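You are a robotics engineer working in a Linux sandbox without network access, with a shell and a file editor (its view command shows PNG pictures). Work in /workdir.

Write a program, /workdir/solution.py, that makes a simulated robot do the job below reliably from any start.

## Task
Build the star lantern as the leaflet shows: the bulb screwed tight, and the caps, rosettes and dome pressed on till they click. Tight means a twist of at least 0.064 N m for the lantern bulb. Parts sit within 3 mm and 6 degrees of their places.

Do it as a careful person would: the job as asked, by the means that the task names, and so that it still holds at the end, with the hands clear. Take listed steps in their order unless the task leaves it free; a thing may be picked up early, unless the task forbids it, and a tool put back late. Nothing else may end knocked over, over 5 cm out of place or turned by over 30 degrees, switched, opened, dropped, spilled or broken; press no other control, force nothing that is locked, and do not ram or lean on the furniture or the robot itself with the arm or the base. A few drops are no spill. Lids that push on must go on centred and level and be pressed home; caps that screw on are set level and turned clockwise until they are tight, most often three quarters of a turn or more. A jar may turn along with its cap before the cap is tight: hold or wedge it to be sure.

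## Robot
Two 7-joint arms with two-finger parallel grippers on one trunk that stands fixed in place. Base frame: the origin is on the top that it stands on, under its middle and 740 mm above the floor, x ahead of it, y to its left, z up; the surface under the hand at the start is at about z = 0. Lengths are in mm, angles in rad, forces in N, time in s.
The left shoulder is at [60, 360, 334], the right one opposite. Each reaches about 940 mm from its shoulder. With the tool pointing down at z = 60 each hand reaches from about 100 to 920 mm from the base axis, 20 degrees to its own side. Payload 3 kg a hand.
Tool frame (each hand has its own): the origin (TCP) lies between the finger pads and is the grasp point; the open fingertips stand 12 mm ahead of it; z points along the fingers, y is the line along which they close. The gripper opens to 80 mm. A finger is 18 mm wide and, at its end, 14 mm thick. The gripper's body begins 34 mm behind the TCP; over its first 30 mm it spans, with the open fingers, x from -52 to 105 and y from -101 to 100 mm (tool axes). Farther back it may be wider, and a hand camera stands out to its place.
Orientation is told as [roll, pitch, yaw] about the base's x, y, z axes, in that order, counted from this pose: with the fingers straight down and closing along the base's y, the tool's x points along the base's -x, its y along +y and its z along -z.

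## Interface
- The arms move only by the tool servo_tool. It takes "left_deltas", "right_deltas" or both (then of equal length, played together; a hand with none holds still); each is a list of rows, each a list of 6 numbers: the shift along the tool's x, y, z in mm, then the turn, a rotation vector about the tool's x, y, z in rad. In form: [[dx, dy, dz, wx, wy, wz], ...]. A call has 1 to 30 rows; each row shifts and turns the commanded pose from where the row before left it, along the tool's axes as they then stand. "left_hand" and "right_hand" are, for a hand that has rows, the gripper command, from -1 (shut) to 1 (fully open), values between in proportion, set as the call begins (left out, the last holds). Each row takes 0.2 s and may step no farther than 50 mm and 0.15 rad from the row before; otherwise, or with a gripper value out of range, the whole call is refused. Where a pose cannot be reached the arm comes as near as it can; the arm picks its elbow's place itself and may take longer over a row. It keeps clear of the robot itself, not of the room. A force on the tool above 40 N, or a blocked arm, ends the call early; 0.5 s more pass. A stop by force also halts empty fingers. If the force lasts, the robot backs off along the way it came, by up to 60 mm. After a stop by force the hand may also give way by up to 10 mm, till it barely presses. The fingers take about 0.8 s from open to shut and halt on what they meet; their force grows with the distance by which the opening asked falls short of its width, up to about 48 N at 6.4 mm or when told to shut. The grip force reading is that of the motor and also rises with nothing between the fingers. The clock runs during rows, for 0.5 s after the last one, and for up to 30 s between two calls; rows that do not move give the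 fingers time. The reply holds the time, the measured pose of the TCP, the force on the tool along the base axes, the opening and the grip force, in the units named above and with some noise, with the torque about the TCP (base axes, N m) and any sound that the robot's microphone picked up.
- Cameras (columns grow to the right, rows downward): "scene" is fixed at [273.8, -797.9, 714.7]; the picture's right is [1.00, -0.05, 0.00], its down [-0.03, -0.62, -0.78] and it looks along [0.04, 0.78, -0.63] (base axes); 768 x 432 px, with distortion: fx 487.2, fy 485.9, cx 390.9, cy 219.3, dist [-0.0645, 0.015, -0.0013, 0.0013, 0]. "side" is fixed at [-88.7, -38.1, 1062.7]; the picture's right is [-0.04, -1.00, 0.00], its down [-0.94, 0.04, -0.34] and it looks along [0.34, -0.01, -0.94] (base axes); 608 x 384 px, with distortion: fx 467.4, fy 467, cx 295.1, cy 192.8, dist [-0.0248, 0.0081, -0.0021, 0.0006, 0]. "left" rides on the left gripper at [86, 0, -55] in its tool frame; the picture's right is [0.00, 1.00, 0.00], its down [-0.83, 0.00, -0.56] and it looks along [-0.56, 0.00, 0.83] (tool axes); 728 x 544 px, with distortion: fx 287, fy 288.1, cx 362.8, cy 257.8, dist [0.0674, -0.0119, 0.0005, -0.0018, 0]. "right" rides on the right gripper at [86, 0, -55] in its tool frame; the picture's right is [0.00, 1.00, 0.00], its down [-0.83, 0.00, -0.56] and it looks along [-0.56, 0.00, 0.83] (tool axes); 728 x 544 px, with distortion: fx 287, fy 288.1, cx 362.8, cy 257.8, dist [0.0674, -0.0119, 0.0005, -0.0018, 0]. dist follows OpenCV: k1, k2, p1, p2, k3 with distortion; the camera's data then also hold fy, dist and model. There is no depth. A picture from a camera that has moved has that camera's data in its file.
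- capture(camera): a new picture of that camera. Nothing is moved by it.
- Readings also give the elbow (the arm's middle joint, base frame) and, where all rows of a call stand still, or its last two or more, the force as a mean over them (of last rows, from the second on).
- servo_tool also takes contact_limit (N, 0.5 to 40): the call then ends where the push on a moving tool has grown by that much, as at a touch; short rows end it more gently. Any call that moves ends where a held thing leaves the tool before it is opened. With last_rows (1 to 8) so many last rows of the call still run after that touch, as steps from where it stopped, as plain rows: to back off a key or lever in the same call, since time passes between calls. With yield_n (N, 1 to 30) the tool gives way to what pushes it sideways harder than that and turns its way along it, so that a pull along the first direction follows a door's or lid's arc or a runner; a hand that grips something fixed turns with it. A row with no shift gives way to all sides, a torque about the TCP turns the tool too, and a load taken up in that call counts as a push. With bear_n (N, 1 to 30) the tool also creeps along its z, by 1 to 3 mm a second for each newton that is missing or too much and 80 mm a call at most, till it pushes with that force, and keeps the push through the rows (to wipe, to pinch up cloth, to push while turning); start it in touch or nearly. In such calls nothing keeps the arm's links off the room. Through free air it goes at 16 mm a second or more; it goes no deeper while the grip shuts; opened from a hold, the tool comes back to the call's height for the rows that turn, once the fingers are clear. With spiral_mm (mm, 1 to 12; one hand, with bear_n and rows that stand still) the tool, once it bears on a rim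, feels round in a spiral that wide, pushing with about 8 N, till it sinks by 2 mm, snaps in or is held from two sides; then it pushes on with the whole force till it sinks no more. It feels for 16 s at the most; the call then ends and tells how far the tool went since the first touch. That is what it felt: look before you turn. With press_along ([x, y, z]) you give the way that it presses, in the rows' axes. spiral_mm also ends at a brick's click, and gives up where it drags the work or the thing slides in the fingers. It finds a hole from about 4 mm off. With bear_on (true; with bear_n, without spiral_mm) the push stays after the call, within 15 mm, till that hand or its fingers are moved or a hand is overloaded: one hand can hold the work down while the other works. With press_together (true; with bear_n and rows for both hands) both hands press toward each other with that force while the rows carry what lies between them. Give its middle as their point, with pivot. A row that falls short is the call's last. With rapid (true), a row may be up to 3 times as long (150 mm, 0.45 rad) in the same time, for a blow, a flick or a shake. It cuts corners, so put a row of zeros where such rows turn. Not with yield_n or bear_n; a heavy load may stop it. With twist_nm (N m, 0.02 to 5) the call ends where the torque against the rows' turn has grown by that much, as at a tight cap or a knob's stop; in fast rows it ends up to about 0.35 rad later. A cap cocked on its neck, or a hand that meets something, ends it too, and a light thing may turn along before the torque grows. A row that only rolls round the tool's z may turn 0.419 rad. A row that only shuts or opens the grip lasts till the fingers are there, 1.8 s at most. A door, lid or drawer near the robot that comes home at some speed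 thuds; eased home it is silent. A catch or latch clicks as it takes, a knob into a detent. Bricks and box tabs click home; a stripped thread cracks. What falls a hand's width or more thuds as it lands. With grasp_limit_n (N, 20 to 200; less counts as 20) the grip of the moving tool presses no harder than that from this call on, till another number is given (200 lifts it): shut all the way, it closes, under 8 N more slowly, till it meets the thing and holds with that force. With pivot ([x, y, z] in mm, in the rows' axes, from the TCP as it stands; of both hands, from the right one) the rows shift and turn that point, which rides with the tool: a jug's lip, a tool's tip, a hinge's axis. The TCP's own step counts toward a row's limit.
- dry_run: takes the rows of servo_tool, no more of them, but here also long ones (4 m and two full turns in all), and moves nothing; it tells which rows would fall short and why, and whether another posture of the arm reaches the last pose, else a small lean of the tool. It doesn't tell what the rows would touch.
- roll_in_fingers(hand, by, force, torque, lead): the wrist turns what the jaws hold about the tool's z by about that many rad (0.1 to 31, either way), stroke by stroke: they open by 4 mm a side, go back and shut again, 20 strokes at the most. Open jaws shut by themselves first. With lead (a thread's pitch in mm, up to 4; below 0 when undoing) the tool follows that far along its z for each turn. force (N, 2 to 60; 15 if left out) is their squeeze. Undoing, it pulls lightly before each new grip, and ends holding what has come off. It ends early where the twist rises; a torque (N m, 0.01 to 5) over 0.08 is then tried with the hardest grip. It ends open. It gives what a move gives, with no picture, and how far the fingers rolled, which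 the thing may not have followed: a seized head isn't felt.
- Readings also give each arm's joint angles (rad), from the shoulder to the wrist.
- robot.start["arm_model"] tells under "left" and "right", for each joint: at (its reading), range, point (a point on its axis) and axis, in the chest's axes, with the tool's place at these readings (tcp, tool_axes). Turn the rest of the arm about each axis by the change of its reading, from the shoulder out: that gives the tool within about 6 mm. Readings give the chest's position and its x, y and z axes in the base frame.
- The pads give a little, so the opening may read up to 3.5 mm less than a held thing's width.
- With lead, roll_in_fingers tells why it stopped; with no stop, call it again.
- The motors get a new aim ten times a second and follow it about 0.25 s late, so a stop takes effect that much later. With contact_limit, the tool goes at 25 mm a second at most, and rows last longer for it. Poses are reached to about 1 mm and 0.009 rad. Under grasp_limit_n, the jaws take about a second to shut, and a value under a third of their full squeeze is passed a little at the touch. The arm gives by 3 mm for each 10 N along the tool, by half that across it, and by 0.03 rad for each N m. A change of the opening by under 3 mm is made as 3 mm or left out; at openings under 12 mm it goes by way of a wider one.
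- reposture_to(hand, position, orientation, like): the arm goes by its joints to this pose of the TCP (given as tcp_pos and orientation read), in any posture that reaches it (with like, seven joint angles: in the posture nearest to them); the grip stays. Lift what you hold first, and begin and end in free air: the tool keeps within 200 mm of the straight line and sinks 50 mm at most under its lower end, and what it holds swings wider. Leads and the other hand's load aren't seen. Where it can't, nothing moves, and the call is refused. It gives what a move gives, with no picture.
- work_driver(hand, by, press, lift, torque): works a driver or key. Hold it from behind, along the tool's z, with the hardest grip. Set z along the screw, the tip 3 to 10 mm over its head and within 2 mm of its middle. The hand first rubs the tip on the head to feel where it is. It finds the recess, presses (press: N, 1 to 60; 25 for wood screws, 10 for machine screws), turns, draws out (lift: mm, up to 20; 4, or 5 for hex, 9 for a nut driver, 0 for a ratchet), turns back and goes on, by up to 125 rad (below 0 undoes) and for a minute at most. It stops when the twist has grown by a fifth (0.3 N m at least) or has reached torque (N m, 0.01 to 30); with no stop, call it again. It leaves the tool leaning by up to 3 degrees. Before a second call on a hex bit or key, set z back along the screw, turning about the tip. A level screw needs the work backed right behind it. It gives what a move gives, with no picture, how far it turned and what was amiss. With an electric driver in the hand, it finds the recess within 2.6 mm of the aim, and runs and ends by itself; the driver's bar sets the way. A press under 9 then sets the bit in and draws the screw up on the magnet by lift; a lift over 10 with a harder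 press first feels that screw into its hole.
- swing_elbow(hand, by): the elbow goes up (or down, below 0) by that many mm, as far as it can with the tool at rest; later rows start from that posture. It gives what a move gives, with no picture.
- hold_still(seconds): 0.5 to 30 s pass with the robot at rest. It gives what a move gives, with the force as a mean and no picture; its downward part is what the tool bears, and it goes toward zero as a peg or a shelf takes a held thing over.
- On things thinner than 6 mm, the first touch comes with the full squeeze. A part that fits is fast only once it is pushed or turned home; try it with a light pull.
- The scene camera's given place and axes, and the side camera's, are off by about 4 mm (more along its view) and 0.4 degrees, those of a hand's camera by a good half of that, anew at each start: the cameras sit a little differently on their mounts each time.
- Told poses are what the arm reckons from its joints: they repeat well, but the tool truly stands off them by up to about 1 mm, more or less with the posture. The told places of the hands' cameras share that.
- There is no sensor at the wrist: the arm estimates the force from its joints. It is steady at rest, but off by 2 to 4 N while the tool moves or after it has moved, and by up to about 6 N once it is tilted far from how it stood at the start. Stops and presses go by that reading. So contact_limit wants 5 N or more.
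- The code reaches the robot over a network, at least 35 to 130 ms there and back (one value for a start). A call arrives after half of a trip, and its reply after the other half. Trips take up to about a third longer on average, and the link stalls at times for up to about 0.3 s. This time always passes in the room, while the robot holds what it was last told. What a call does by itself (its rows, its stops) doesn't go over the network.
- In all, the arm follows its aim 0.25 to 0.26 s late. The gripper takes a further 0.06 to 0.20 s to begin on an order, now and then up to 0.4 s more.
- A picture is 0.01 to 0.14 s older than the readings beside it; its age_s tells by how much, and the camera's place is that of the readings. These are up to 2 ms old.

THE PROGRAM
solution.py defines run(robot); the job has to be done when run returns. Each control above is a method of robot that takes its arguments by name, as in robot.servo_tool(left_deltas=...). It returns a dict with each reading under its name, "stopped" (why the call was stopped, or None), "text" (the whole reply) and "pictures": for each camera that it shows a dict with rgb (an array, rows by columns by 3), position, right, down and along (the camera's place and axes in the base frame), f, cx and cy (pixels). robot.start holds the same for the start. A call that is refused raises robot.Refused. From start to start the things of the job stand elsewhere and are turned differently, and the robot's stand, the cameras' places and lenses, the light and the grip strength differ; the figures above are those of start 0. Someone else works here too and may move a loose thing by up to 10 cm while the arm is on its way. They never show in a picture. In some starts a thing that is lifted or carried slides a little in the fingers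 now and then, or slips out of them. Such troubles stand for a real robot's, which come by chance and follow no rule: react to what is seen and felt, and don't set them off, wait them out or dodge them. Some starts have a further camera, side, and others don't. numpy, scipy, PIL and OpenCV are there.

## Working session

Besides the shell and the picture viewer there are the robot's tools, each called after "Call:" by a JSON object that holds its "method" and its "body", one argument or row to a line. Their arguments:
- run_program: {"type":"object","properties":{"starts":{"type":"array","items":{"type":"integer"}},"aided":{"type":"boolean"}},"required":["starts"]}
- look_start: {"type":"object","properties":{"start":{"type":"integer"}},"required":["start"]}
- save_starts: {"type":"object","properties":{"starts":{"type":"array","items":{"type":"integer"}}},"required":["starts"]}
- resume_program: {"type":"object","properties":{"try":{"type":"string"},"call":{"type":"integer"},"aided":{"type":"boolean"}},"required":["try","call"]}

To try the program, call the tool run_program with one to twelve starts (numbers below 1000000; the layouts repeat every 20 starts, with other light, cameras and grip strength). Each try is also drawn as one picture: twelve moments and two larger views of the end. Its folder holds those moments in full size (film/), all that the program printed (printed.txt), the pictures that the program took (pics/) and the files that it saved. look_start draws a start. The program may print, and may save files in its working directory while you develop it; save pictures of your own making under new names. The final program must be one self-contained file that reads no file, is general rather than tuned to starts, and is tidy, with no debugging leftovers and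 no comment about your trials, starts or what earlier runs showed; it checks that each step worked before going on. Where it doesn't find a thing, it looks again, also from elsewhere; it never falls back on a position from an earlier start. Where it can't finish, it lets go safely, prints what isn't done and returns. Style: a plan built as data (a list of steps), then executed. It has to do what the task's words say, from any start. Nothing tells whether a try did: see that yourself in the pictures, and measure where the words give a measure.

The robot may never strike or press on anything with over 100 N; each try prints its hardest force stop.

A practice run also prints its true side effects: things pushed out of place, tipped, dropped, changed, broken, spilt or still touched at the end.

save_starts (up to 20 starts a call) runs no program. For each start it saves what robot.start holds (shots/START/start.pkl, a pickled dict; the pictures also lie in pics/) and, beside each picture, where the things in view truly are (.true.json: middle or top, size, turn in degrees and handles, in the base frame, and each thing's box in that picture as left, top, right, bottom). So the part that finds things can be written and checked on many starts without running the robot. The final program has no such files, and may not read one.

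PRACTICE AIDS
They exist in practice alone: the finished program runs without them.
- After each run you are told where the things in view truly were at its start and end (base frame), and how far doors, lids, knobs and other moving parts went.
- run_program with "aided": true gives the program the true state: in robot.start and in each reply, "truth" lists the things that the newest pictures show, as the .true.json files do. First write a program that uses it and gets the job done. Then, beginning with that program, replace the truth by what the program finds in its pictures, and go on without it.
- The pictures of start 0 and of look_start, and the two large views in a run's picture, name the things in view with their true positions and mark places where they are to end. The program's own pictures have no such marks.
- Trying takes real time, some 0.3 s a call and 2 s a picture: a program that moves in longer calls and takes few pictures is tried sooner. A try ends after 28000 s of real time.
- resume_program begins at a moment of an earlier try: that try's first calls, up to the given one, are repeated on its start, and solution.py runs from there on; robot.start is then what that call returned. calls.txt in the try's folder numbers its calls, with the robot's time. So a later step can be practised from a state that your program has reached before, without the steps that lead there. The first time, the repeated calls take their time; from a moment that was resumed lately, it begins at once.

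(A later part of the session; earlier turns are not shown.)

```bash
cd /workdir && cat dev/core.py
```

```text
"""Builds the star lantern with two arms and their hand cameras.

Lengths are in mm and angles in rad. A pose is a 4 x 4 matrix. An aim is where a
hand is sent: (x, y, z, yaw, lean), lean being a turn about the line along which
the fingers close that lifts the camera's side of the hand.
"""
from collections import namedtuple

import cv2
import numpy as np
from numpy.linalg import inv, norm
from scipy.spatial import ConvexHull
from scipy.spatial.transform import Rotation

TURN = 2 * np.pi


class Setback(Exception):
    """An attempt went wrong and may be made again."""


# --------------------------------------------------------------------------- geometry

def make_pose(place=(0, 0, 0), turn=(0, 0, 0)):
    pose = np.eye(4)
    pose[:3, :3] = Rotation.from_rotvec(turn).as_matrix()
    pose[:3, 3] = place
    return pose


def upright(x, y, z, yaw=0.0):
    return make_pose((x, y, z), (0, 0, yaw))


def aim_pose(aim):
    return upright(*aim[:4]) @ make_pose(turn=(0, aim[4] + np.pi, 0))


def aim_of(pose, yaw_near):
    yaw = yaw_near + wrap(np.arctan2(-pose[0, 1], pose[1, 1]) - yaw_near)
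    return np.r_[pose[:3, 3], yaw, np.arctan2(pose[2, 0], -pose[2, 2])]


def raised(aim, by):
    return aim + (0, 0, by, 0, 0)


def line(start, goal, stride=40, swing=.13):
    """Aims in even steps from behind start up to goal."""
    count = int(max(norm(goal[:3] - start[:3]) / stride, norm(goal[3:] - start[3:]) / swing)) + 1
    return list(np.linspace(start, goal, count + 1)[1:])


def apply(pose, points):
    return points @ pose[:3, :3].T + pose[:3, 3]


def yaw_of(pose):
    return np.arctan2(pose[1, 0], pose[0, 0])


def wrap(angle, period=TURN):
    return (angle + period / 2) % period - period / 2


def polar(radius, angle):
    return np.stack([radius * np.cos(angle), radius * np.sin(angle)], -1)


def lathe(profile, at=(0, 0), sides=24):
    angles = np.arange(sides) * TURN / sides
    return np.vstack([np.c_[polar(r, angles) + at, np.full(sides, z)] for r, z in profile])


def prism(corners, bottom, top):
    return np.array([[x, y, z] for z in (bottom, top) for x, y in corners], float)


def block(xs, ys, zs):
    return prism([(x, y) for x in xs for y in ys], *zs)


def hoop(section, pieces):
    return [np.array([[*polar(r, TURN * (k + end) / pieces), z] for r, z in section for end in (0, 1)])
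            for k in range(pieces)]


# --------------------------------------------------------------------------- shapes
# A shape is a list of convex solids, each (corner points, paint). Those of a part go from its foot up.

BARE, FLOOR, BRASS, WHITE, GREEN, RED, ORANGE, YELLOW, BLUE, PURPLE, HOLE, TABLE, TRAY, UNSEEN = range(14)

# Weights of red, green and blue under which a paint stands out from what lies around it.
PAINT_KEYS = {BRASS: (1, 0, -1), WHITE: (2, -2, 0), GREEN: (-1, 1, 0), RED: (1, -.5, -.5),
              ORANGE: (1, 0, -1), YELLOW: (.5, .5, -1), BLUE: (-1, 0, 1), PURPLE: (.3, -1, .7)}

# Hue (degrees), saturation and value between which a paint is seen.
PAINT_RANGES = {BRASS: ((29, 62), (.48, 1), (.1, 1)), YELLOW: ((31, 62), (.55, 1), (.15, 1)),
                RED: ((-20, 10), (.5, 1), (.08, 1)), ORANGE: ((11, 30), (.6, 1), (.12, 1)),
                GREEN: ((105, 165), (.52, 1), (.05, 1)), BLUE: ((205, 243), (.5, 1), (.1, 1)),
                PURPLE: ((248, 300), (.38, 1), (.1, 1)), TABLE: ((100, 175), (.14, .5), (.12, 1)),
                HOLE: ((-30, 330), (0, 1), (0, .14))}

TABLE_TINT = np.array([.77, 1, .84])

TRAY_Z, RIM_Z, FLOOR_Z = 4.0, 14.0, 14.5
STAR_RADIUS, TALL_PEG_RADIUS, SHORT_PEG_RADIUS = 115.5, 57.9, 85.9
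LEAFLET_WIDTH = 400


def frame_shape():
    """The frame about its middle, with x toward the hanging loop."""
    solids = [(lathe([(120, FLOOR_Z)], sides=40), FLOOR), (lathe([(12, FLOOR_Z), (12, 27)]), UNSEEN)]
    brass = hoop([(118.8, FLOOR_Z), (124.4, 20.7), (125.8, 20), (125.8, 10.7)], 60)
    brass += hoop([(20.1, FLOOR_Z), (20.1, 22.7), (21.3, 22.7), (23.6, 20.4), (23.6, FLOOR_Z)], 24)
    for k in range(5):
        first, last = polar(STAR_RADIUS, k * TURN / 5), polar(STAR_RADIUS, (k + 2) * TURN / 5)
        across = (first + last) / norm(first + last)
        knots = np.linspace(first, last, 6)
        section = ((1.3, FLOOR_Z), (1.3, 18.4), (.4, 21))
        brass += [np.array([[*(end + side * half * across), z] for end in knots[j:j + 2]
                            for side in (1, -1) for half, z in section]) for j in range(5)]
        for radius, angle, top in ((TALL_PEG_RADIUS, k, 43), (SHORT_PEG_RADIUS, k + .5, 24.9)):
            brass.append(lathe([(2.8, FLOOR_Z), (2.8, top - 2.3), (1.6, top)],
                               polar(radius, angle * TURN / 5), 12))
    return solids + [(points, BRASS) for points in brass]


def hole(z):
    return lathe([(3.3, z)], sides=8), HOLE


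def point_shape(paint):
    """A star point about the foot of its hole, with x toward its tip."""
    return [hole(0), (prism([(48.7, 0), (-19.5, 22.8), (-19.5, -22.8)], 0, 6.9), paint),
            (lathe([(10.1, 6.9), (10.1, 20.1)]), paint), hole(20.1)]


def rosette_shape():
    """A rosette about the middle of its foot, with x toward a lobe."""
    lobe = ((0, 0), (17.7, -1), (20, -.28), (20.7, 0), (20, .28), (17.7, 1))
    lobes = [prism([polar(r, (k + share / 2) * TURN / 10) for r, share in lobe], 0, 16) for k in range(10)]
    return [hole(0), *((points, GREEN) for points in lobes), (lathe([(6.9, 16), (6.4, 18.2)]), BRASS)]


def finger_shape(opening):
    """What the hand hides from its own camera, in the tool frame."""
    solids = [block((-20, 22), (-100, 100), (-70, -35))]
    for side in (1, -1):
        solids.append(block((-10.5, 10.5), side * (opening / 2 + np.array([-1.5, 16])), (-11, 13)))
        solids.append(np.array([(x, side * (opening / 2 + y), z) for x in (-12, 12)
                                for y, z in ((0, -10), (17, 0), (0, -40), (29, -30), (29, -40))]))
    return [(points, UNSEEN) for points in solids]


def placed(shape, pose):
    return [(apply(pose, points), paint) for points, paint in shape]


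FRAME = frame_shape()
LOOP = [(points + (132.5, 0, 0), BRASS) for points in hoop([(7.5, 12), (7.5, 14), (10.5, 14), (10.5, 12)], 12)]
POST = [(block((-100, 80), (-55, 55), (0, 1000)), UNSEEN)]
CAP_SHAPE = [hole(0), (lathe([(7.8, 0), (7.8, 12.9), (6.9, 15), (3, 17)]), BRASS)]
BULB_SHAPE = [(lathe([(11.4, 13.4), (12.6, 15.2), (12.6, 30.4), (10, 35.7)]), WHITE)]
DOME_SHAPE = [(lathe(profile, sides=36), paint) for profile, paint in (
    ([(27.6, 0), (27.6, 1.5)], BRASS), ([(27, 2.5), (27, 45)], WHITE), ([(27.8, 45), (27.8, 46.5)], BRASS),
    ([(26.4, 46.5), (22.5, 50.4), (15, 52.5), (5, 53.5)], WHITE))]


# --------------------------------------------------------------------------- pictures
# A map shows the table from above with a cell for each mm, and is indexed [y, x].

MAP_CORNER, MAP_SIZE = np.array([0, -850]), (850, 1700)


def cell_of(places):
    cells = np.clip(np.round(places[..., :2] - MAP_CORNER), 0, np.subtract(MAP_SIZE, 1)).astype(int)
    return cells[..., 1], cells[..., 0]


def disc(radius):
    return cv2.getStructuringElement(cv2.MORPH_ELLIPSE, (2 * radius + 1,) * 2)


class View:
    """An undistorted picture with its camera's pose and the solids that hide parts of it."""

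    def __init__(self, picture, mount, hidden=(), gains=(1, 1, 1)):
        self.focal = np.array([picture["f"], picture.get("fy", picture["f"])])
        self.centre = np.array([picture["cx"], picture["cy"]])
        height, width = picture["rgb"].shape[:2]
        self.lens = lens = np.eye(3)
        lens[[0, 1], [0, 1]], lens[:2, 2] = self.focal, self.centre
        bend = np.array(picture.get("dist", np.zeros(5)), float)
        cols, rows = cv2.initUndistortRectifyMap(lens, bend, None, lens, (width, height), cv2.CV_32FC1)
        straight = cv2.remap(picture["rgb"] * np.float32(gains), cols, rows, cv2.INTER_CUBIC)
        self.rgb = cv2.GaussianBlur(straight.clip(0, 255), (0, 0), .7)
        self.valid = (cols > 3) & (cols < width - 4) & (rows > 3) & (rows < height - 4)
        axes = np.transpose([picture["right"], picture["down"], picture["along"]])
        self.told = make_pose(picture["position"], Rotation.from_matrix(axes).as_rotvec())
        self.pose = self.told @ mount
        self.hidden = list(hidden)

    def pixels(self, seen):
        """Pixels of points given in the camera's frame."""
        return seen[:, :2] / np.maximum(seen[:, 2:], 1e-3) * self.focal + self.centre

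    def shows(self, paint):
        """Where the picture has the colour of a paint."""
        red, green, blue = cv2.split(self.rgb)
        hue, saturation, value = cv2.split(cv2.cvtColor(self.rgb / 255, cv2.COLOR_RGB2HSV))
        if paint == WHITE:
            return (saturation < .33) & (value > .3) & ((red > .96 * green) & (red > .97 * blue) | (red > 215))
        if paint == TRAY:
            return ~self.shows(TABLE) & ((value < .2) | (value < .6) & (saturation < .4) & (blue > red))
        low, high = np.transpose(PAINT_RANGES[paint])
        return cv2.inRange(cv2.merge([(hue + 30) % 360 - 30, saturation, value]), low, high) > 0

    def from_above(self, mask, z):
        """A mask of the picture laid on the map, taking all that it shows to be at height z."""
        plane = (inv(self.pose) @ upright(*MAP_CORNER, z))[:3, [0, 1, 3]]
        flags = cv2.INTER_LINEAR | cv2.WARP_INVERSE_MAP
        return cv2.warpPerspective(mask.astype(np.uint8) * 255, self.lens @ plane, MAP_SIZE, flags=flags) > 127

    def paint(self, solids):
        """Draws solids, the lowest first. Returns the paint at each pixel and each solid's outline."""
        solids = list(solids)
        order = sorted(range(len(solids)), key=lambda k: solids[k][0][:, 2].max())
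        solids += self.hidden
        order += range(len(order), len(solids))
        canvas, outlines, to_camera = np.zeros(self.valid.shape, np.uint8), {}, inv(self.pose)
        for k in order:
            seen = apply(to_camera, solids[k][0])
            if seen[:, 2].min() > 10:
                corners = self.pixels(seen)
                outlines[k] = cv2.convexHull(corners.astype(np.float32), returnPoints=False)[:, 0]
                cv2.fillConvexPoly(canvas, np.round(corners[outlines[k]] * 16).astype(np.int32), solids[k][1], 8, 4)
        canvas[~self.valid] = UNSEEN
        return canvas, outlines


def read_at(image, pixels, method=cv2.INTER_LINEAR, outside=0):
    pixels = pixels.astype(np.float32)
    return cv2.remap(image, pixels[..., 0], pixels[..., 1], method, borderValue=outside)


def outline_samples(view, shape, pose, others, spacing=4):
    """Points of the shape's visible outline: their place on the shape, pixel, outward normal and paint."""
    canvas, outlines = view.paint(placed(shape, pose) + list(others))
    to_camera, rows = inv(view.pose) @ pose, [np.zeros((0, 6))]
    for k, (points, paint) in enumerate(shape):
        if k in outlines and paint in PAINT_KEYS:
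            corners = points[np.r_[outlines[k], outlines[k][0]]]
            sides = np.diff(view.pixels(apply(to_camera, corners)), axis=0)
            lengths = norm(sides, axis=1) + 1e-9
            ends = np.r_[0, np.cumsum(lengths)]
            stations = np.arange(spacing / 2, ends[-1], max(spacing, ends[-1] / 400))
            side = np.searchsorted(ends, stations) - 1
            spots = np.transpose([np.interp(stations, ends, axis) for axis in corners.T])
            normals = sides[side, ::-1] * (1, -1) / lengths[side, None]
            rows.append(np.c_[spots, normals, np.full(len(side), paint)])
    rows = np.vstack(rows)
    spots, normals, paints = rows[:, :3], rows[:, 3:5], rows[:, 5].astype(int)
    pixels = view.pixels(apply(to_camera, spots))
    if len(rows):
        probes = pixels[:, None] + normals[:, None] * np.array([-.8, 1.8, 3])[:, None]
        drawn = read_at(canvas, probes, cv2.INTER_NEAREST, UNSEEN)
        inside, beyond = drawn[:, 0], drawn[:, 1:]
        plain = (beyond == BARE) | (beyond == FLOOR) & (paints != WHITE)[:, None]
        keep = (inside == paints) & (plain | np.isin(beyond, (GREEN, WHITE)) & (paints == BRASS)[:, None]).all(1)
        spots, pixels, normals, paints = spots[keep], pixels[keep], normals[keep], paints[keep]
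    return spots, pixels, normals, paints


def edge_offsets(view, pixels, normals, paints, reach):
    """How far outward of each sample its paint ends in the picture (pixels), and where that was found."""
    steps = np.arange(-reach - 1, reach + 1.01, .5)
    colours = read_at(view.rgb, pixels[:, None] + normals[:, None] * steps[:, None])
    light = colours.sum(2) + 45
    key = (colours * np.array([PAINT_KEYS[paint] for paint in paints])[:, None]).sum(2) / light
    key += (paints == WHITE)[:, None] * np.log(light) / 3
    fall, steps = key[:, :-2] - key[:, 2:], steps[1:-1]
    score = fall.clip(0) * norm(colours[:, :-2] - colours[:, 2:], axis=2)
    peak = np.argmax((score * np.exp(-.5 * (steps / reach) ** 2))[:, 1:-1], 1) + 1
    each = np.arange(len(peak))
    before, at, after = score[each, peak - 1], score[each, peak], score[each, peak + 1]
    found = (at >= before) & (at >= after) & (fall[each, peak] > .012)
    return steps[peak] + .25 * (before - after) / np.minimum(before - 2 * at + after, -1e-9), found


Fit = namedtuple("Fit", "pose mount matched share")


def fit(views, shape, pose, slack, others=(), reaches=(9, 6, 4, 3, 3), mount_slack=np.zeros(6)):
    """Moves a shape until its outline lies on the edges in the pictures.

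    slack tells how far the shape may be off along and about its own axes, and mount_slack
    the same for the camera on its hand. Returns the pose, the camera's correction, and the
    number and share of outline samples that lie on an edge.
    """
    slack = np.maximum(np.r_[slack, mount_slack], 1e-6)
    mount, moved, matched, total = inv(views[0].told) @ views[0].pose, np.zeros(12), 0, 0
    for reach in reaches:
        slopes, misses, total = [np.zeros((0, 12))], [np.zeros(0)], 0
        for view in views:
            spots, pixels, normals, paints = outline_samples(view, shape, pose, others)
            total += len(spots)
            if len(spots):
                offsets, found = edge_offsets(view, pixels, normals, paints, reach)
                to_camera = inv(view.pose) @ pose
                seen, gain = apply(to_camera, spots), normals * view.focal
                pull = np.c_[gain, -(gain * seen[:, :2]).sum(1) / seen[:, 2]] / seen[:, 2:]
                own = pull @ to_camera[:3, :3]
                slopes.append(np.c_[own, np.cross(spots, own), -pull, -np.cross(seen, pull)][found] * slack)
                misses.append(offsets[found])
        slopes, misses, step = np.vstack(slopes), np.concatenate(misses), np.zeros(12)
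        for softness in (reach, reach / 2, reach / 4, reach / 4):
            weighted = slopes.T * (.5 / (1 + ((misses - slopes @ step) / softness) ** 2))
            step = np.linalg.solve(weighted @ slopes + np.eye(12), weighted @ misses - moved)
        matched = int((np.abs(misses - slopes @ step) < 1.5).sum())
        moved, step = moved + step, step * slack
        pose, mount = pose @ make_pose(step[:3], step[3:6]), mount @ make_pose(step[6:9], step[9:])
        for view in views:
            view.pose = view.told @ mount
    return Fit(pose, mount, matched, matched / max(total, 1))


def coverage(view, shape, pose, paint, others=()):
    """The share of the shape's visible paint that has its colour in the picture, and its area (pixels)."""
    others = [(points, UNSEEN if other == paint else other) for points, other in others]
    drawn = view.paint(placed(shape, pose) + others)[0] == paint
    return (view.shows(paint) & drawn).sum() / max(drawn.sum(), 1), drawn.sum()
```

```bash
cd /workdir && cat dev/find.py dev/arm.py
```

```text
# --------------------------------------------------------------------------- parts

# width: across the grip. tips, top: heights of the gripping fingertips and of the part's top
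# over its foot. turns: in how many even turns it fits its seat. squeeze: the grip's force in N.
Part = namedtuple("Part", "name shape paint width tips top turns squeeze")

BULB = Part("bulb", BULB_SHAPE, WHITE, 25, 14, 37.8, 20, 20)
CAP = Part("cap", CAP_SHAPE, BRASS, 15.6, 3.5, 17, 20, 50)
ROSETTE = Part("rosette", rosette_shape(), GREEN, 40, 8.5, 20, 10, 40)
DOME = Part("dome", DOME_SHAPE, WHITE, 55, 32.3, 54.6, 20, 30)
POINTS = [Part(name + " point", point_shape(paint), paint, 20, 8.5, 20, 1, 35) for name, paint in
          (("red", RED), ("yellow", YELLOW), ("blue", BLUE), ("orange", ORANGE), ("purple", PURPLE))]
PARTS = [DOME, *POINTS, ROSETTE, BULB, CAP]
BULB_LEAD, BULB_TORQUE = 2, .08


# --------------------------------------------------------------------------- finding things

FRAME_SLACK = (5, 5, 1, .003, .003, .05)
WIDE_REACHES = (14, 9, 6, 4, 3, 3)


def fit_frame(views, pose, others=()):
    """The frame's pose if it lies near the given one, else None."""
    found = fit(views, FRAME, upright(*pose[:2, 3], 0, yaw_of(pose)), FRAME_SLACK, others, WIDE_REACHES)
    return found.pose if found.share > .6 and found.matched > 150 else None


def find_frame(view, others=()):
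    """Finds the frame by its ring and its star. Any of the five tips may come out as the loop's."""
    brass = view.from_above(view.shows(BRASS), 19).astype(np.float32)
    offsets = np.arange(-64, 65) * 2
    ring = (np.abs(np.hypot(*np.meshgrid(offsets, offsets)) - 122.5) < 4).astype(np.float32)
    score = cv2.filter2D(cv2.blur(brass, (3, 3))[::2, ::2], -1, ring / ring.sum(), borderType=cv2.BORDER_CONSTANT)
    centre = np.array(cv2.minMaxLoc(score)[3]) * 2 + MAP_CORNER
    tips = np.arange(5) * TURN / 5
    ribs = np.linspace(polar(STAR_RADIUS, tips), polar(STAR_RADIUS, tips + 2 * TURN / 5), 80).reshape(-1, 2)
    ribs, brass = np.c_[ribs, np.zeros(len(ribs))], cv2.blur(brass, (5, 5))
    poses = [upright(*centre, 0, yaw) for yaw in np.linspace(0, TURN / 5, 72)]
    return fit_frame([view], max(poses, key=lambda pose: brass[cell_of(apply(pose, ribs))].sum()), others)


def turn_to_loop(views, pose):
    """Turns the frame's pose to the tip that has the hanging loop. None if no view shows it clearly."""
    poses = [pose @ upright(0, 0, 0, k * TURN / 5) for k in range(5)]
    shares = np.zeros(5)
    for k, turned in enumerate(poses):
        seen = np.array([coverage(view, LOOP, turned, BRASS, placed(FRAME, pose)) for view in views])
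        shares[k] = (seen[:, 0] * seen[:, 1]).sum() / (seen[:, 1].sum() + 30)
    second, best = np.sort(shares)[-2:]
    return poses[np.argmax(shares)] if best > max(.15, 2.5 * second) else None


def find_leaflet(views, frame):
    """The standing leaflet as a flight of blocks, found by its white lower edge behind the frame."""
    edge = np.zeros(MAP_SIZE[::-1], bool)
    for view in views:
        free = view.paint(placed(FRAME, frame))[0] == BARE
        paper, table = (view.from_above(view.shows(paint) & free, 0) for paint in (WHITE, TABLE))
        edge |= np.roll(paper, -2, 1) & np.roll(paper, -5, 1) & np.roll(table, 3, 1) & np.roll(table, 7, 1)
    spots = np.argwhere(edge)[:, ::-1] + MAP_CORNER - frame[:2, 3]
    spots = spots[(spots[:, 0] > 100) & (spots[:, 0] < 330) & (np.abs(spots[:, 1]) < 400)]
    lines = [(np.histogram(spots @ polar(1, yaw), 90, (60, 420))[0], yaw) for yaw in np.arange(-.5, .5, .01)]
    counts, yaw = max(lines, key=lambda found: found[0].max())
    if counts.max() < 100:
        return []
    distance = 62 + 4 * np.argmax(counts)
    along = spots[np.abs(spots @ polar(1, yaw) - distance) < 4] @ polar(1, yaw + TURN / 4)
    first, last = np.quantile(along, (.01, .99))
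    spare = 15 + max(0, LEAFLET_WIDTH - (last - first))
    steps = [(block((distance + 12 * k, distance + 240), (first - spare, last + spare), (0, 20 * (k + 1))), UNSEEN)
             for k in range(13)]
    return placed(steps, upright(*frame[:2, 3], 0, yaw))


class Ground:
    """Maps of what a view shows of the table: where it is bare, and how high the trays make it."""

    def __init__(self, view, scenery):
        free = view.paint(scenery)[0] == BARE
        self.seen = cv2.erode(view.from_above(view.paint([])[0] == BARE, TRAY_Z).astype(np.uint8), disc(30)) > 0
        self.bare = view.from_above(view.shows(TABLE) & free, 0)
        dark = view.from_above(view.shows(TRAY) & free, RIM_Z / 2).astype(np.uint8)
        trays = np.zeros_like(dark)
        for outline in cv2.findContours(cv2.morphologyEx(dark, cv2.MORPH_OPEN, disc(5)),
                                        cv2.RETR_EXTERNAL, cv2.CHAIN_APPROX_SIMPLE)[0]:
            if cv2.contourArea(outline) > 10000:
                cv2.fillConvexPoly(trays, cv2.convexHull(outline), 1)
        self.trays = trays > 0
        self.table = np.zeros_like(trays)
        patches = cv2.morphologyEx(self.bare.astype(np.uint8), cv2.MORPH_OPEN, disc(10))
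        if patches.any():
            cv2.fillConvexPoly(self.table, cv2.convexHull(cv2.findNonZero(patches)), 1)
        self.heights = (trays * RIM_Z - cv2.erode(trays, disc(10)) * (RIM_Z - TRAY_Z)).astype(np.float32)


def blobs(mask, least, most):
    """The places (x, y) in each patch of a map's mask whose area lies between least and most."""
    mask = cv2.morphologyEx(mask.astype(np.uint8), cv2.MORPH_OPEN, disc(2))
    for outline in cv2.findContours(mask, cv2.RETR_EXTERNAL, cv2.CHAIN_APPROX_NONE)[0]:
        if least < cv2.contourArea(outline) < most:
            moments = cv2.moments(outline)
            yield np.array([moments["m10"], moments["m01"]]) / moments["m00"] + MAP_CORNER, outline[:, 0] + MAP_CORNER


def footprint(part):
    return cv2.contourArea(cv2.convexHull(np.vstack([points[:, :2] for points, _ in part.shape]).astype(np.float32)))


def find_parts(view, ground, scenery):
    """The loose parts in a view from above, as (part, pose)."""
    found, others = [], list(scenery)
    support = cv2.dilate((ground.bare | ground.trays).astype(np.uint8), disc(2))
    for part in PARTS:
        mask, area = view.shows(part.paint) & (view.paint(others)[0] == BARE), footprint(part)
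        for middle, rim in blobs(view.from_above(mask, TRAY_Z + .6 * part.top), .5 * area, 2.5 * area):
            around = rim + 10 * (rim - middle) / norm(rim - middle, axis=1, keepdims=True)
            if support[cell_of(around)].mean() < .5 or not ground.table[cell_of(rim)].all():
                continue
            tip = rim[np.argmax(norm(rim - middle, axis=1))] - middle
            yaw = np.arctan2(tip[1], tip[0]) + (np.array([0, .21, -.21]) if part is ROSETTE else np.zeros(1))
            z = TRAY_Z * ground.trays[cell_of(middle)]
            best = max((fit([view], part.shape, upright(*middle, z, each), (8, 8, 0, 0, 0, .2), others) for each in yaw),
                       key=lambda each: each.matched)
            if best.share > .4 and coverage(view, part.shape, best.pose, part.paint, others)[0] > .6:
                found.append((part, best.pose))
                others += placed(part.shape, best.pose)
    return found




def unexplained(view, paint, known):
    """For each pixel: 1 if it shows the paint and nothing known does so there, -1 if it shows another, else 0."""
    canvas, shown = view.paint(known)[0], view.shows(paint)
    alike = [other for other in np.unique(canvas) if other != BARE and shown[canvas == other].mean() > .4]
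    explained = cv2.dilate(np.isin(canvas, alike).astype(np.uint8), disc(1)) > 0
    return np.where(shown, ~explained, -1) * (canvas != UNSEEN)


def find_strays(view, ground, part, known):
    """Places on the table where a view shows the part's colour unaccounted for."""
    patches = view.from_above(unexplained(view, part.paint, known) > 0, 20) & ground.table
    return [middle for middle, _ in blobs(patches, .15 * footprint(part), 4 * footprint(part))]


def silhouette_cover(views, shape, main_paint, known):
    """A function that tells for a pose of the shape how much unexplained paint it covers, and its area (pixels)."""
    gains = [{paint: unexplained(view, paint, known) for paint in {paint for _, paint in shape}} for view in views]
    for view, gain in zip(views, gains):
        enclosed = cv2.morphologyEx((gain[main_paint] > 0).astype(np.uint8), cv2.MORPH_CLOSE, disc(10)) > 0
        gain[HOLE] = np.where(view.shows(HOLE) & enclosed, 3, gain[main_paint])
    corners, ends = np.vstack([points for points, _ in shape]), np.cumsum([len(points) for points, _ in shape])
    solids = [(slice(end - len(points), end), paint) for end, (points, paint) in zip(ends, shape)]
    cameras = [inv(view.pose) for view in views]

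    def cover(pose):
        gained = area = 0
        for view, camera, gain in zip(views, cameras, gains):
            seen = camera @ pose
            pixels = view.pixels(apply(seen, corners)).clip(1, np.subtract(view.valid.shape[::-1], 2))
            left, top, width, height = cv2.boundingRect(pixels.astype(np.float32))
            canvas, pixels = np.zeros((height, width), np.uint8), ((pixels - (left, top)) * 16).astype(np.int32)
            for points, paint in solids[::1 if seen[:3, 2] @ seen[:3, 3] < 0 else -1]:
                cv2.fillConvexPoly(canvas, cv2.convexHull(pixels[points]), paint, 8, 4)
            gained += sum(gain[paint][top:top + height, left:left + width][canvas == paint].sum() for paint in gain)
            area += cv2.countNonZero(canvas)
        return gained, area

    return cover


def search_pose(views, part, spot, known):
    """The pose, however tipped, of a part that lies near the spot. None if the views don't show one."""
    foot, rng = upright(0, 0, -part.top / 2), np.random.default_rng(0)
    cover = silhouette_cover(views, placed(part.shape, foot), part.paint, known)

    def climb(pose, shift, tries):
        best = cover(pose)[0], pose
        for step in rng.normal(size=(tries, 6)) * rng.uniform(size=(tries, 1)) * shift:
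            moved = best[1] @ make_pose(step[:3], step[3:] * 2 / part.width)
            best = max(best, (cover(moved)[0], moved), key=lambda tried: tried[0])
        return best

    poses = [upright(*spot, 20)]
    for shifts in ((8, 5, 3, 2), (2.5, 2, 1.5, 1.5, 1, 1, .7)):
        poses = poses[:1] + [make_pose(poses[0][:3, 3], turn) for turn in Rotation.random(128, rng).as_rotvec()]
        for shift in shifts:
            ranked = sorted((climb(pose, shift, 3000 // len(poses)) for pose in poses), key=lambda tried: -tried[0])
            poses = [pose for _, pose in ranked[:len(ranked) // 2]]
            poses += [poses[0] @ make_pose((0, 0, -share * part.top), (np.pi, 0, 0)) for share in (0, .65)]
    gained, area = cover(poses[0])
    return poses[0] @ foot if gained > .3 * area and 0 < poses[0][2, 3] < 100 else None
# --------------------------------------------------------------------------- clearance

def filled(xs, ys, zs, step):
    axes = [np.linspace(low, high, int(abs(high - low) / step) + 2) for low, high in (xs, ys, zs)]
    return np.stack(np.meshgrid(*axes), -1).reshape(-1, 3)


HAND_POINTS = np.vstack([filled((-23, 31), (-102, 102), (-95, -34), 8), filled((-53, -23), (-32, 32), (-100, -36), 8),
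                         filled((31, 106), (-25, 25), (-85, -36), 8), filled((-62, 62), (-62, 62), (-320, -100), 30)])
FINGER_POINTS = np.vstack([filled((-9, 9), (0, 14), (0, 12), 4), filled((-10, 10), (0, 21), (-12, 0), 5),
                           filled((-12, 12), (0, 29), (-34, -12), 6)])
LEANS = np.radians([0, 12, 22, 30, 36, 42, 48, 53])
PINCH_LEANS = np.radians([-24, -12, 0, 15, 30, 44])
FINGER_PLAY, PINCH_PLAY = 11, 7


def hand_points(opening, load=None):
    """Points that fill the hand and what it holds, in the tool frame."""
    finger = FINGER_POINTS + (0, opening / 2, 0)
    points = [HAND_POINTS, finger, finger * (1, -1, 1)]
    if load:
        points += [corners for corners, _ in placed([hole(0)] + load.part.shape, load.pose)]
    return np.vstack(points)


def tip_drop(lean):
    """How far the lowest corner of the fingers lies under the TCP."""
    return 12 * np.cos(lean) + 9 * abs(np.sin(lean))


def skin(shape):
    """Points strewn closely over the solids of a shape."""
    faces = np.vstack([points[ConvexHull(points).simplices] for points, paint in shape if paint != HOLE])
    points = np.linspace(faces, np.roll(faces, 1, 1), 40).reshape(-1, 3)
    return points[np.unique((points / 1.5).round(), axis=0, return_index=True)[1]]


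def judge_pinch(points):
    """How the jaws would meet points given in the tool frame: middle, width and cost. None if they wouldn't hold."""
    x, y, z = points.T
    between, near = points[(np.abs(x) < 8) & (np.abs(z) < 10.5)], y[(np.abs(x) < 12) & (z < 14)]
    if len(between) < 20 or z.min() < -30:
        return None
    sides = between[:, 1].min(), between[:, 1].max()
    width = sides[1] - sides[0]
    first, second = (between[np.abs(between[:, 1] - side) < 1].mean(0)[::2] for side in sides)
    taper, skew = np.ptp(near) - width, norm(first - second) / (width + 1)
    if taper > 2.5 or skew > .35 or not 6 < width < 70:
        return None
    return np.mean(sides), width, taper + 3 * skew + (norm(first + second) / 18) ** 3


def righting_lean(hold):
    """The lean at which a part held so stands most upright on the table, and the tilt that it then keeps."""
    axis = hold[:3, 2]
    lean = np.clip(np.arctan2(axis[0], -axis[2]), PINCH_LEANS[0], PINCH_LEANS[-1])
    return lean, np.arccos(np.clip(axis @ (np.sin(lean), 0, -np.cos(lean)), -1, 1))


class Obstacles:
    """A map of heights that the hand has to stay above."""
    MARGINS = (2, 5, 9)

    def __init__(self, ground, solids):
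        heights = ground.heights.copy()
        for points, _ in sorted(solids, key=lambda solid: solid[0][:, 2].max()):
            outline = cv2.convexHull(np.round(points[:, :2] - MAP_CORNER).astype(np.int32))
            cv2.fillConvexPoly(heights, outline, float(points[:, 2].max()))
        self.widened = [cv2.dilate(heights, disc(margin)) for margin in self.MARGINS]

    def margin(self, points, aims, headroom=1):
        """The sideways room (mm) that the points keep at all the aims; 0 if they touch something."""
        places = np.vstack([apply(aim_pose(aim), points) for aim in aims])
        cells, z = cell_of(places), places[:, 2] - headroom
        return max([0] + [margin for margin, heights in zip(self.MARGINS, self.widened) if (z > heights[cells]).all()])


# --------------------------------------------------------------------------- arms

Load = namedtuple("Load", "part pose")
STILL = [[0.0] * 6]


class Arm:
    """One arm with its gripper and camera."""

    def __init__(self, robot, side):
        model = robot.start["arm_model"][side]
        self.robot, self.side, self.sign = robot, side, 1 if side == "left" else -1
        self.shoulder = np.add(model["point"][1], robot.start["chest position"])
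        self.yaw_range = np.sort(np.multiply(model["range"][6], self.sign)) + (.35, -.35)
        self.mount, self.gains, self.calibrated = np.eye(4), np.ones(3), False
        self.load, self.clicks = None, 0
        self.read(robot.start)
        self.sent = self.pose.copy()

    def read(self, reply):
        side = self.side
        self.pose = make_pose(reply[side + "_tcp_pos"])
        self.pose[:3, :3] = Rotation.from_euler("xyz", reply[side + "_orientation"]).as_matrix() * (-1, 1, -1)
        self.opening, self.push = reply[side + "_gripper_width"], reply[side + "_ft_force"][2]
        return reply

    def call(self, control, **arguments):
        """Uses one of the robot's controls and listens for a click."""
        try:
            reply = getattr(self.robot, control)(**arguments)
        except self.robot.Refused as refusal:
            raise Setback("the robot refused: %s" % refusal)
        heard = [text for text in reply["text"].splitlines() if text.startswith("heard")]
        self.clicks += any("snap" in text or "click" in text for text in heard)
        return reply

    @property
    def aim(self):
        """Where the hand was last sent."""
        return self.aim_for(self.sent)

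    @property
    def z(self):
        return self.pose[2, 3]

    # What the arm can reach

    def azimuth(self, place):
        return np.arctan2(place[1] - self.shoulder[1], place[0] - self.shoulder[0])

    def aim_for(self, pose):
        """The aim for a pose of the tool, with the yaw that the wrist can take."""
        return aim_of(pose, self.azimuth(pose[:2, 3]) + self.yaw_range.mean())

    def twist(self, aim):
        return aim[3] - self.azimuth(aim)

    def stretch(self, aim):
        """About how far the wrist is from the shoulder. The elbow folds no closer than 213 mm."""
        back = -aim_pose(aim)[:3, 2]
        inward = np.r_[-polar(1, self.azimuth(aim)), 0]
        inward -= back * (back @ inward)
        return norm(aim[:3] + 210 * back + 88 * inward / norm(inward) - self.shoulder)

    def may_reach(self, aim):
        return self.yaw_range[0] < self.twist(aim) < self.yaw_range[1] and self.stretch(aim) > 205

    def outward(self, aim):
        """The aim, moved away from the arm's foot until the elbow has room."""
        aim = aim.copy()
        while self.stretch(aim) < 232:
            aim[:2] += polar(5, self.azimuth(aim))
        return aim

    def reaches(self, *ways):
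        """Whether the robot expects to get along these ways, one after the other."""
        aims = [aim for way in ways for aim in way[::-1][::-(-len(way) * len(ways) // 28)][::-1]]
        try:
            return "every row is in reach" in self.call("dry_run", **{self.side + "_deltas": self.rows(aims)})["text"]
        except Setback:
            return False

    # Moving

    def rows(self, aims):
        """Rows that lead through the aims, rounded as the robot takes them."""
        rows, pose = [], self.sent
        for aim in aims:
            step = inv(pose) @ aim_pose(aim)
            shift, turn = step[:3, 3].round(1), Rotation.from_matrix(step[:3, :3]).as_rotvec().round(3)
            rows.append([*shift.tolist(), *turn.tolist()])
            pose = pose @ make_pose(shift, turn)
        return rows

    def servo(self, rows, opening=None, **options):
        options[self.side + "_deltas"] = rows
        if opening is not None:
            options[self.side + "_hand"] = float(np.clip(opening / 40 - 1, -1, 1))
        reply = self.read(self.call("servo_tool", **options))
        for row in rows:
            self.sent = self.sent @ make_pose(row[:3], row[3:])
        return reply["stopped"] or ("out of reach" if "out of reach" in reply["text"] else None)

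    def catch_up(self):
        """Corrects the reckoned command by the measured pose: large differences fully, small ones in part."""
        shift = self.pose[:3, 3] - self.sent[:3, 3]
        turn = Rotation.from_matrix(self.sent[:3, :3].T @ self.pose[:3, :3]).as_rotvec()
        self.sent = self.sent @ make_pose(turn=turn * (1 if norm(turn) > .012 else .25))
        self.sent[:3, 3] += shift * np.where(np.abs(shift) > 1.5, 1, .25)

    def move(self, aims, stride=45, **options):
        """Moves through the aims in straight lines. Returns why it was stopped, or None."""
        aims = [step for start, goal in zip([self.aim, *aims], aims) for step in line(start, goal, stride, .135)]
        rows, stopped = self.rows(aims) + STILL, None
        while rows and not stopped:
            stopped, rows = self.servo(rows[:30], **options), rows[30:]
        self.catch_up()
        return stopped

    def go(self, aims, **options):
        """Moves through free air, and makes sure that the hand and its load arrive."""
        stopped = self.move(aims, **options)
        if not stopped and norm(self.aim[:3] - aims[-1][:3]) > 1.5:
            stopped = self.move(aims[-1:], **options)
        self.check_load()
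        if stopped or norm(self.aim[:3] - aims[-1][:3]) > 4:
            raise Setback("the %s hand didn't get where it was sent" % self.side)

    def approach(self, way, **options):
        """Goes along a way, and on its last leg feels for anything unforeseen."""
        self.go(way[:-1], **options)
        self.go(way[-1:], stride=10, contact_limit=12)

    def creep(self, goal, limit=8, stride=2.5):
        """Goes slowly to the goal or till something is touched. Returns how far from it the hand stopped."""
        for _ in range(2):
            touched = self.move([goal], stride, contact_limit=limit)
            if touched:
                self.sent[2, 3] = self.z
            if touched or norm(self.pose[:3, 3] - goal[:3]) < 6:
                break
        self.check_load()
        return norm(self.pose[:3, 3] - goal[:3])

    def lower(self, z, limit=8, stride=2.5):
        """Goes straight down to z or till something is touched."""
        self.creep(raised(self.aim, z - self.aim[2]), limit, stride)

    def press(self, force, lowest):
        """Pushes down in short steps till a click, the force or the lowest height, then eases off."""
        clicks, most, stopped = self.clicks, self.push + force, None
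        while not stopped and self.clicks == clicks and self.push < most and lowest < self.z < self.aim[2] + 16:
            stopped = self.servo(self.rows([raised(self.aim, -1.5)]) + STILL)
        if stopped:
            self.sent = self.pose.copy()
        else:
            self.move([raised(self.aim, self.z - self.aim[2])])

    def feel_for_hole(self):
        """Bears down and searches in a spiral. True if the load sank or is held from its sides."""
        outcome = self.servo(STILL * 5, bear_n=9, spiral_mm=4, press_along=(-self.pose[2, :3]).tolist())
        self.sent = self.pose.copy()
        self.check_load()
        return "it sank" in str(outcome)

    def wiggle(self, force=10):
        """Bears down while the load is rocked about its axis and moved in a small circle."""
        pivot = upright(*(self.pose @ self.load.pose)[:3, 3])
        turns = [upright(*polar(.7, k * TURN / 6), 0, np.sin(k * TURN / 8) * (.02 + k / 400)) for k in range(24)]
        aims = [self.aim_for(pivot @ turn @ inv(pivot) @ self.sent) for turn in turns] + [self.aim]
        self.servo(STILL * 2 + self.rows(aims), bear_n=force, press_along=(-self.pose[2, :3]).tolist())
        self.catch_up()
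        self.check_load()

    def roll(self, angle, torque):
        """Turns what stands between the fingers along its thread. True if the twist reached the torque."""
        reply = self.read(self.call("roll_in_fingers", hand=self.side, by=angle, force=10, torque=torque, lead=BULB_LEAD))
        self.sent = self.pose.copy()
        return "torque asked for" in reply["text"]

    # Fingers and camera

    def open(self, opening):
        self.load = None
        self.servo(STILL * 3, opening)
        self.catch_up()

    def shut(self, squeeze):
        self.servo(STILL * 7, 0, grasp_limit_n=squeeze)
        self.catch_up()

    def check_load(self):
        if self.load and self.opening < self.load.part.width - 5:
            name, self.load = self.load.part.name, None
            raise Setback("the %s left the fingers" % name)

    def carried(self):
        return placed(self.load.part.shape, self.pose @ self.load.pose) if self.load else []

    def look(self):
        picture = self.call("capture", camera=self.side)["pictures"][self.side]
        return View(picture, self.mount, placed(finger_shape(self.opening), self.pose), self.gains)

    def balance_colours(self):
        """Takes the camera's colour cast out by the table's colour."""
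        view = self.look()
        table = view.rgb[view.shows(TABLE)]
        if len(table) > 10000:
            tint = np.median(table, 0)
            self.gains *= TABLE_TINT * tint[1] / tint
```

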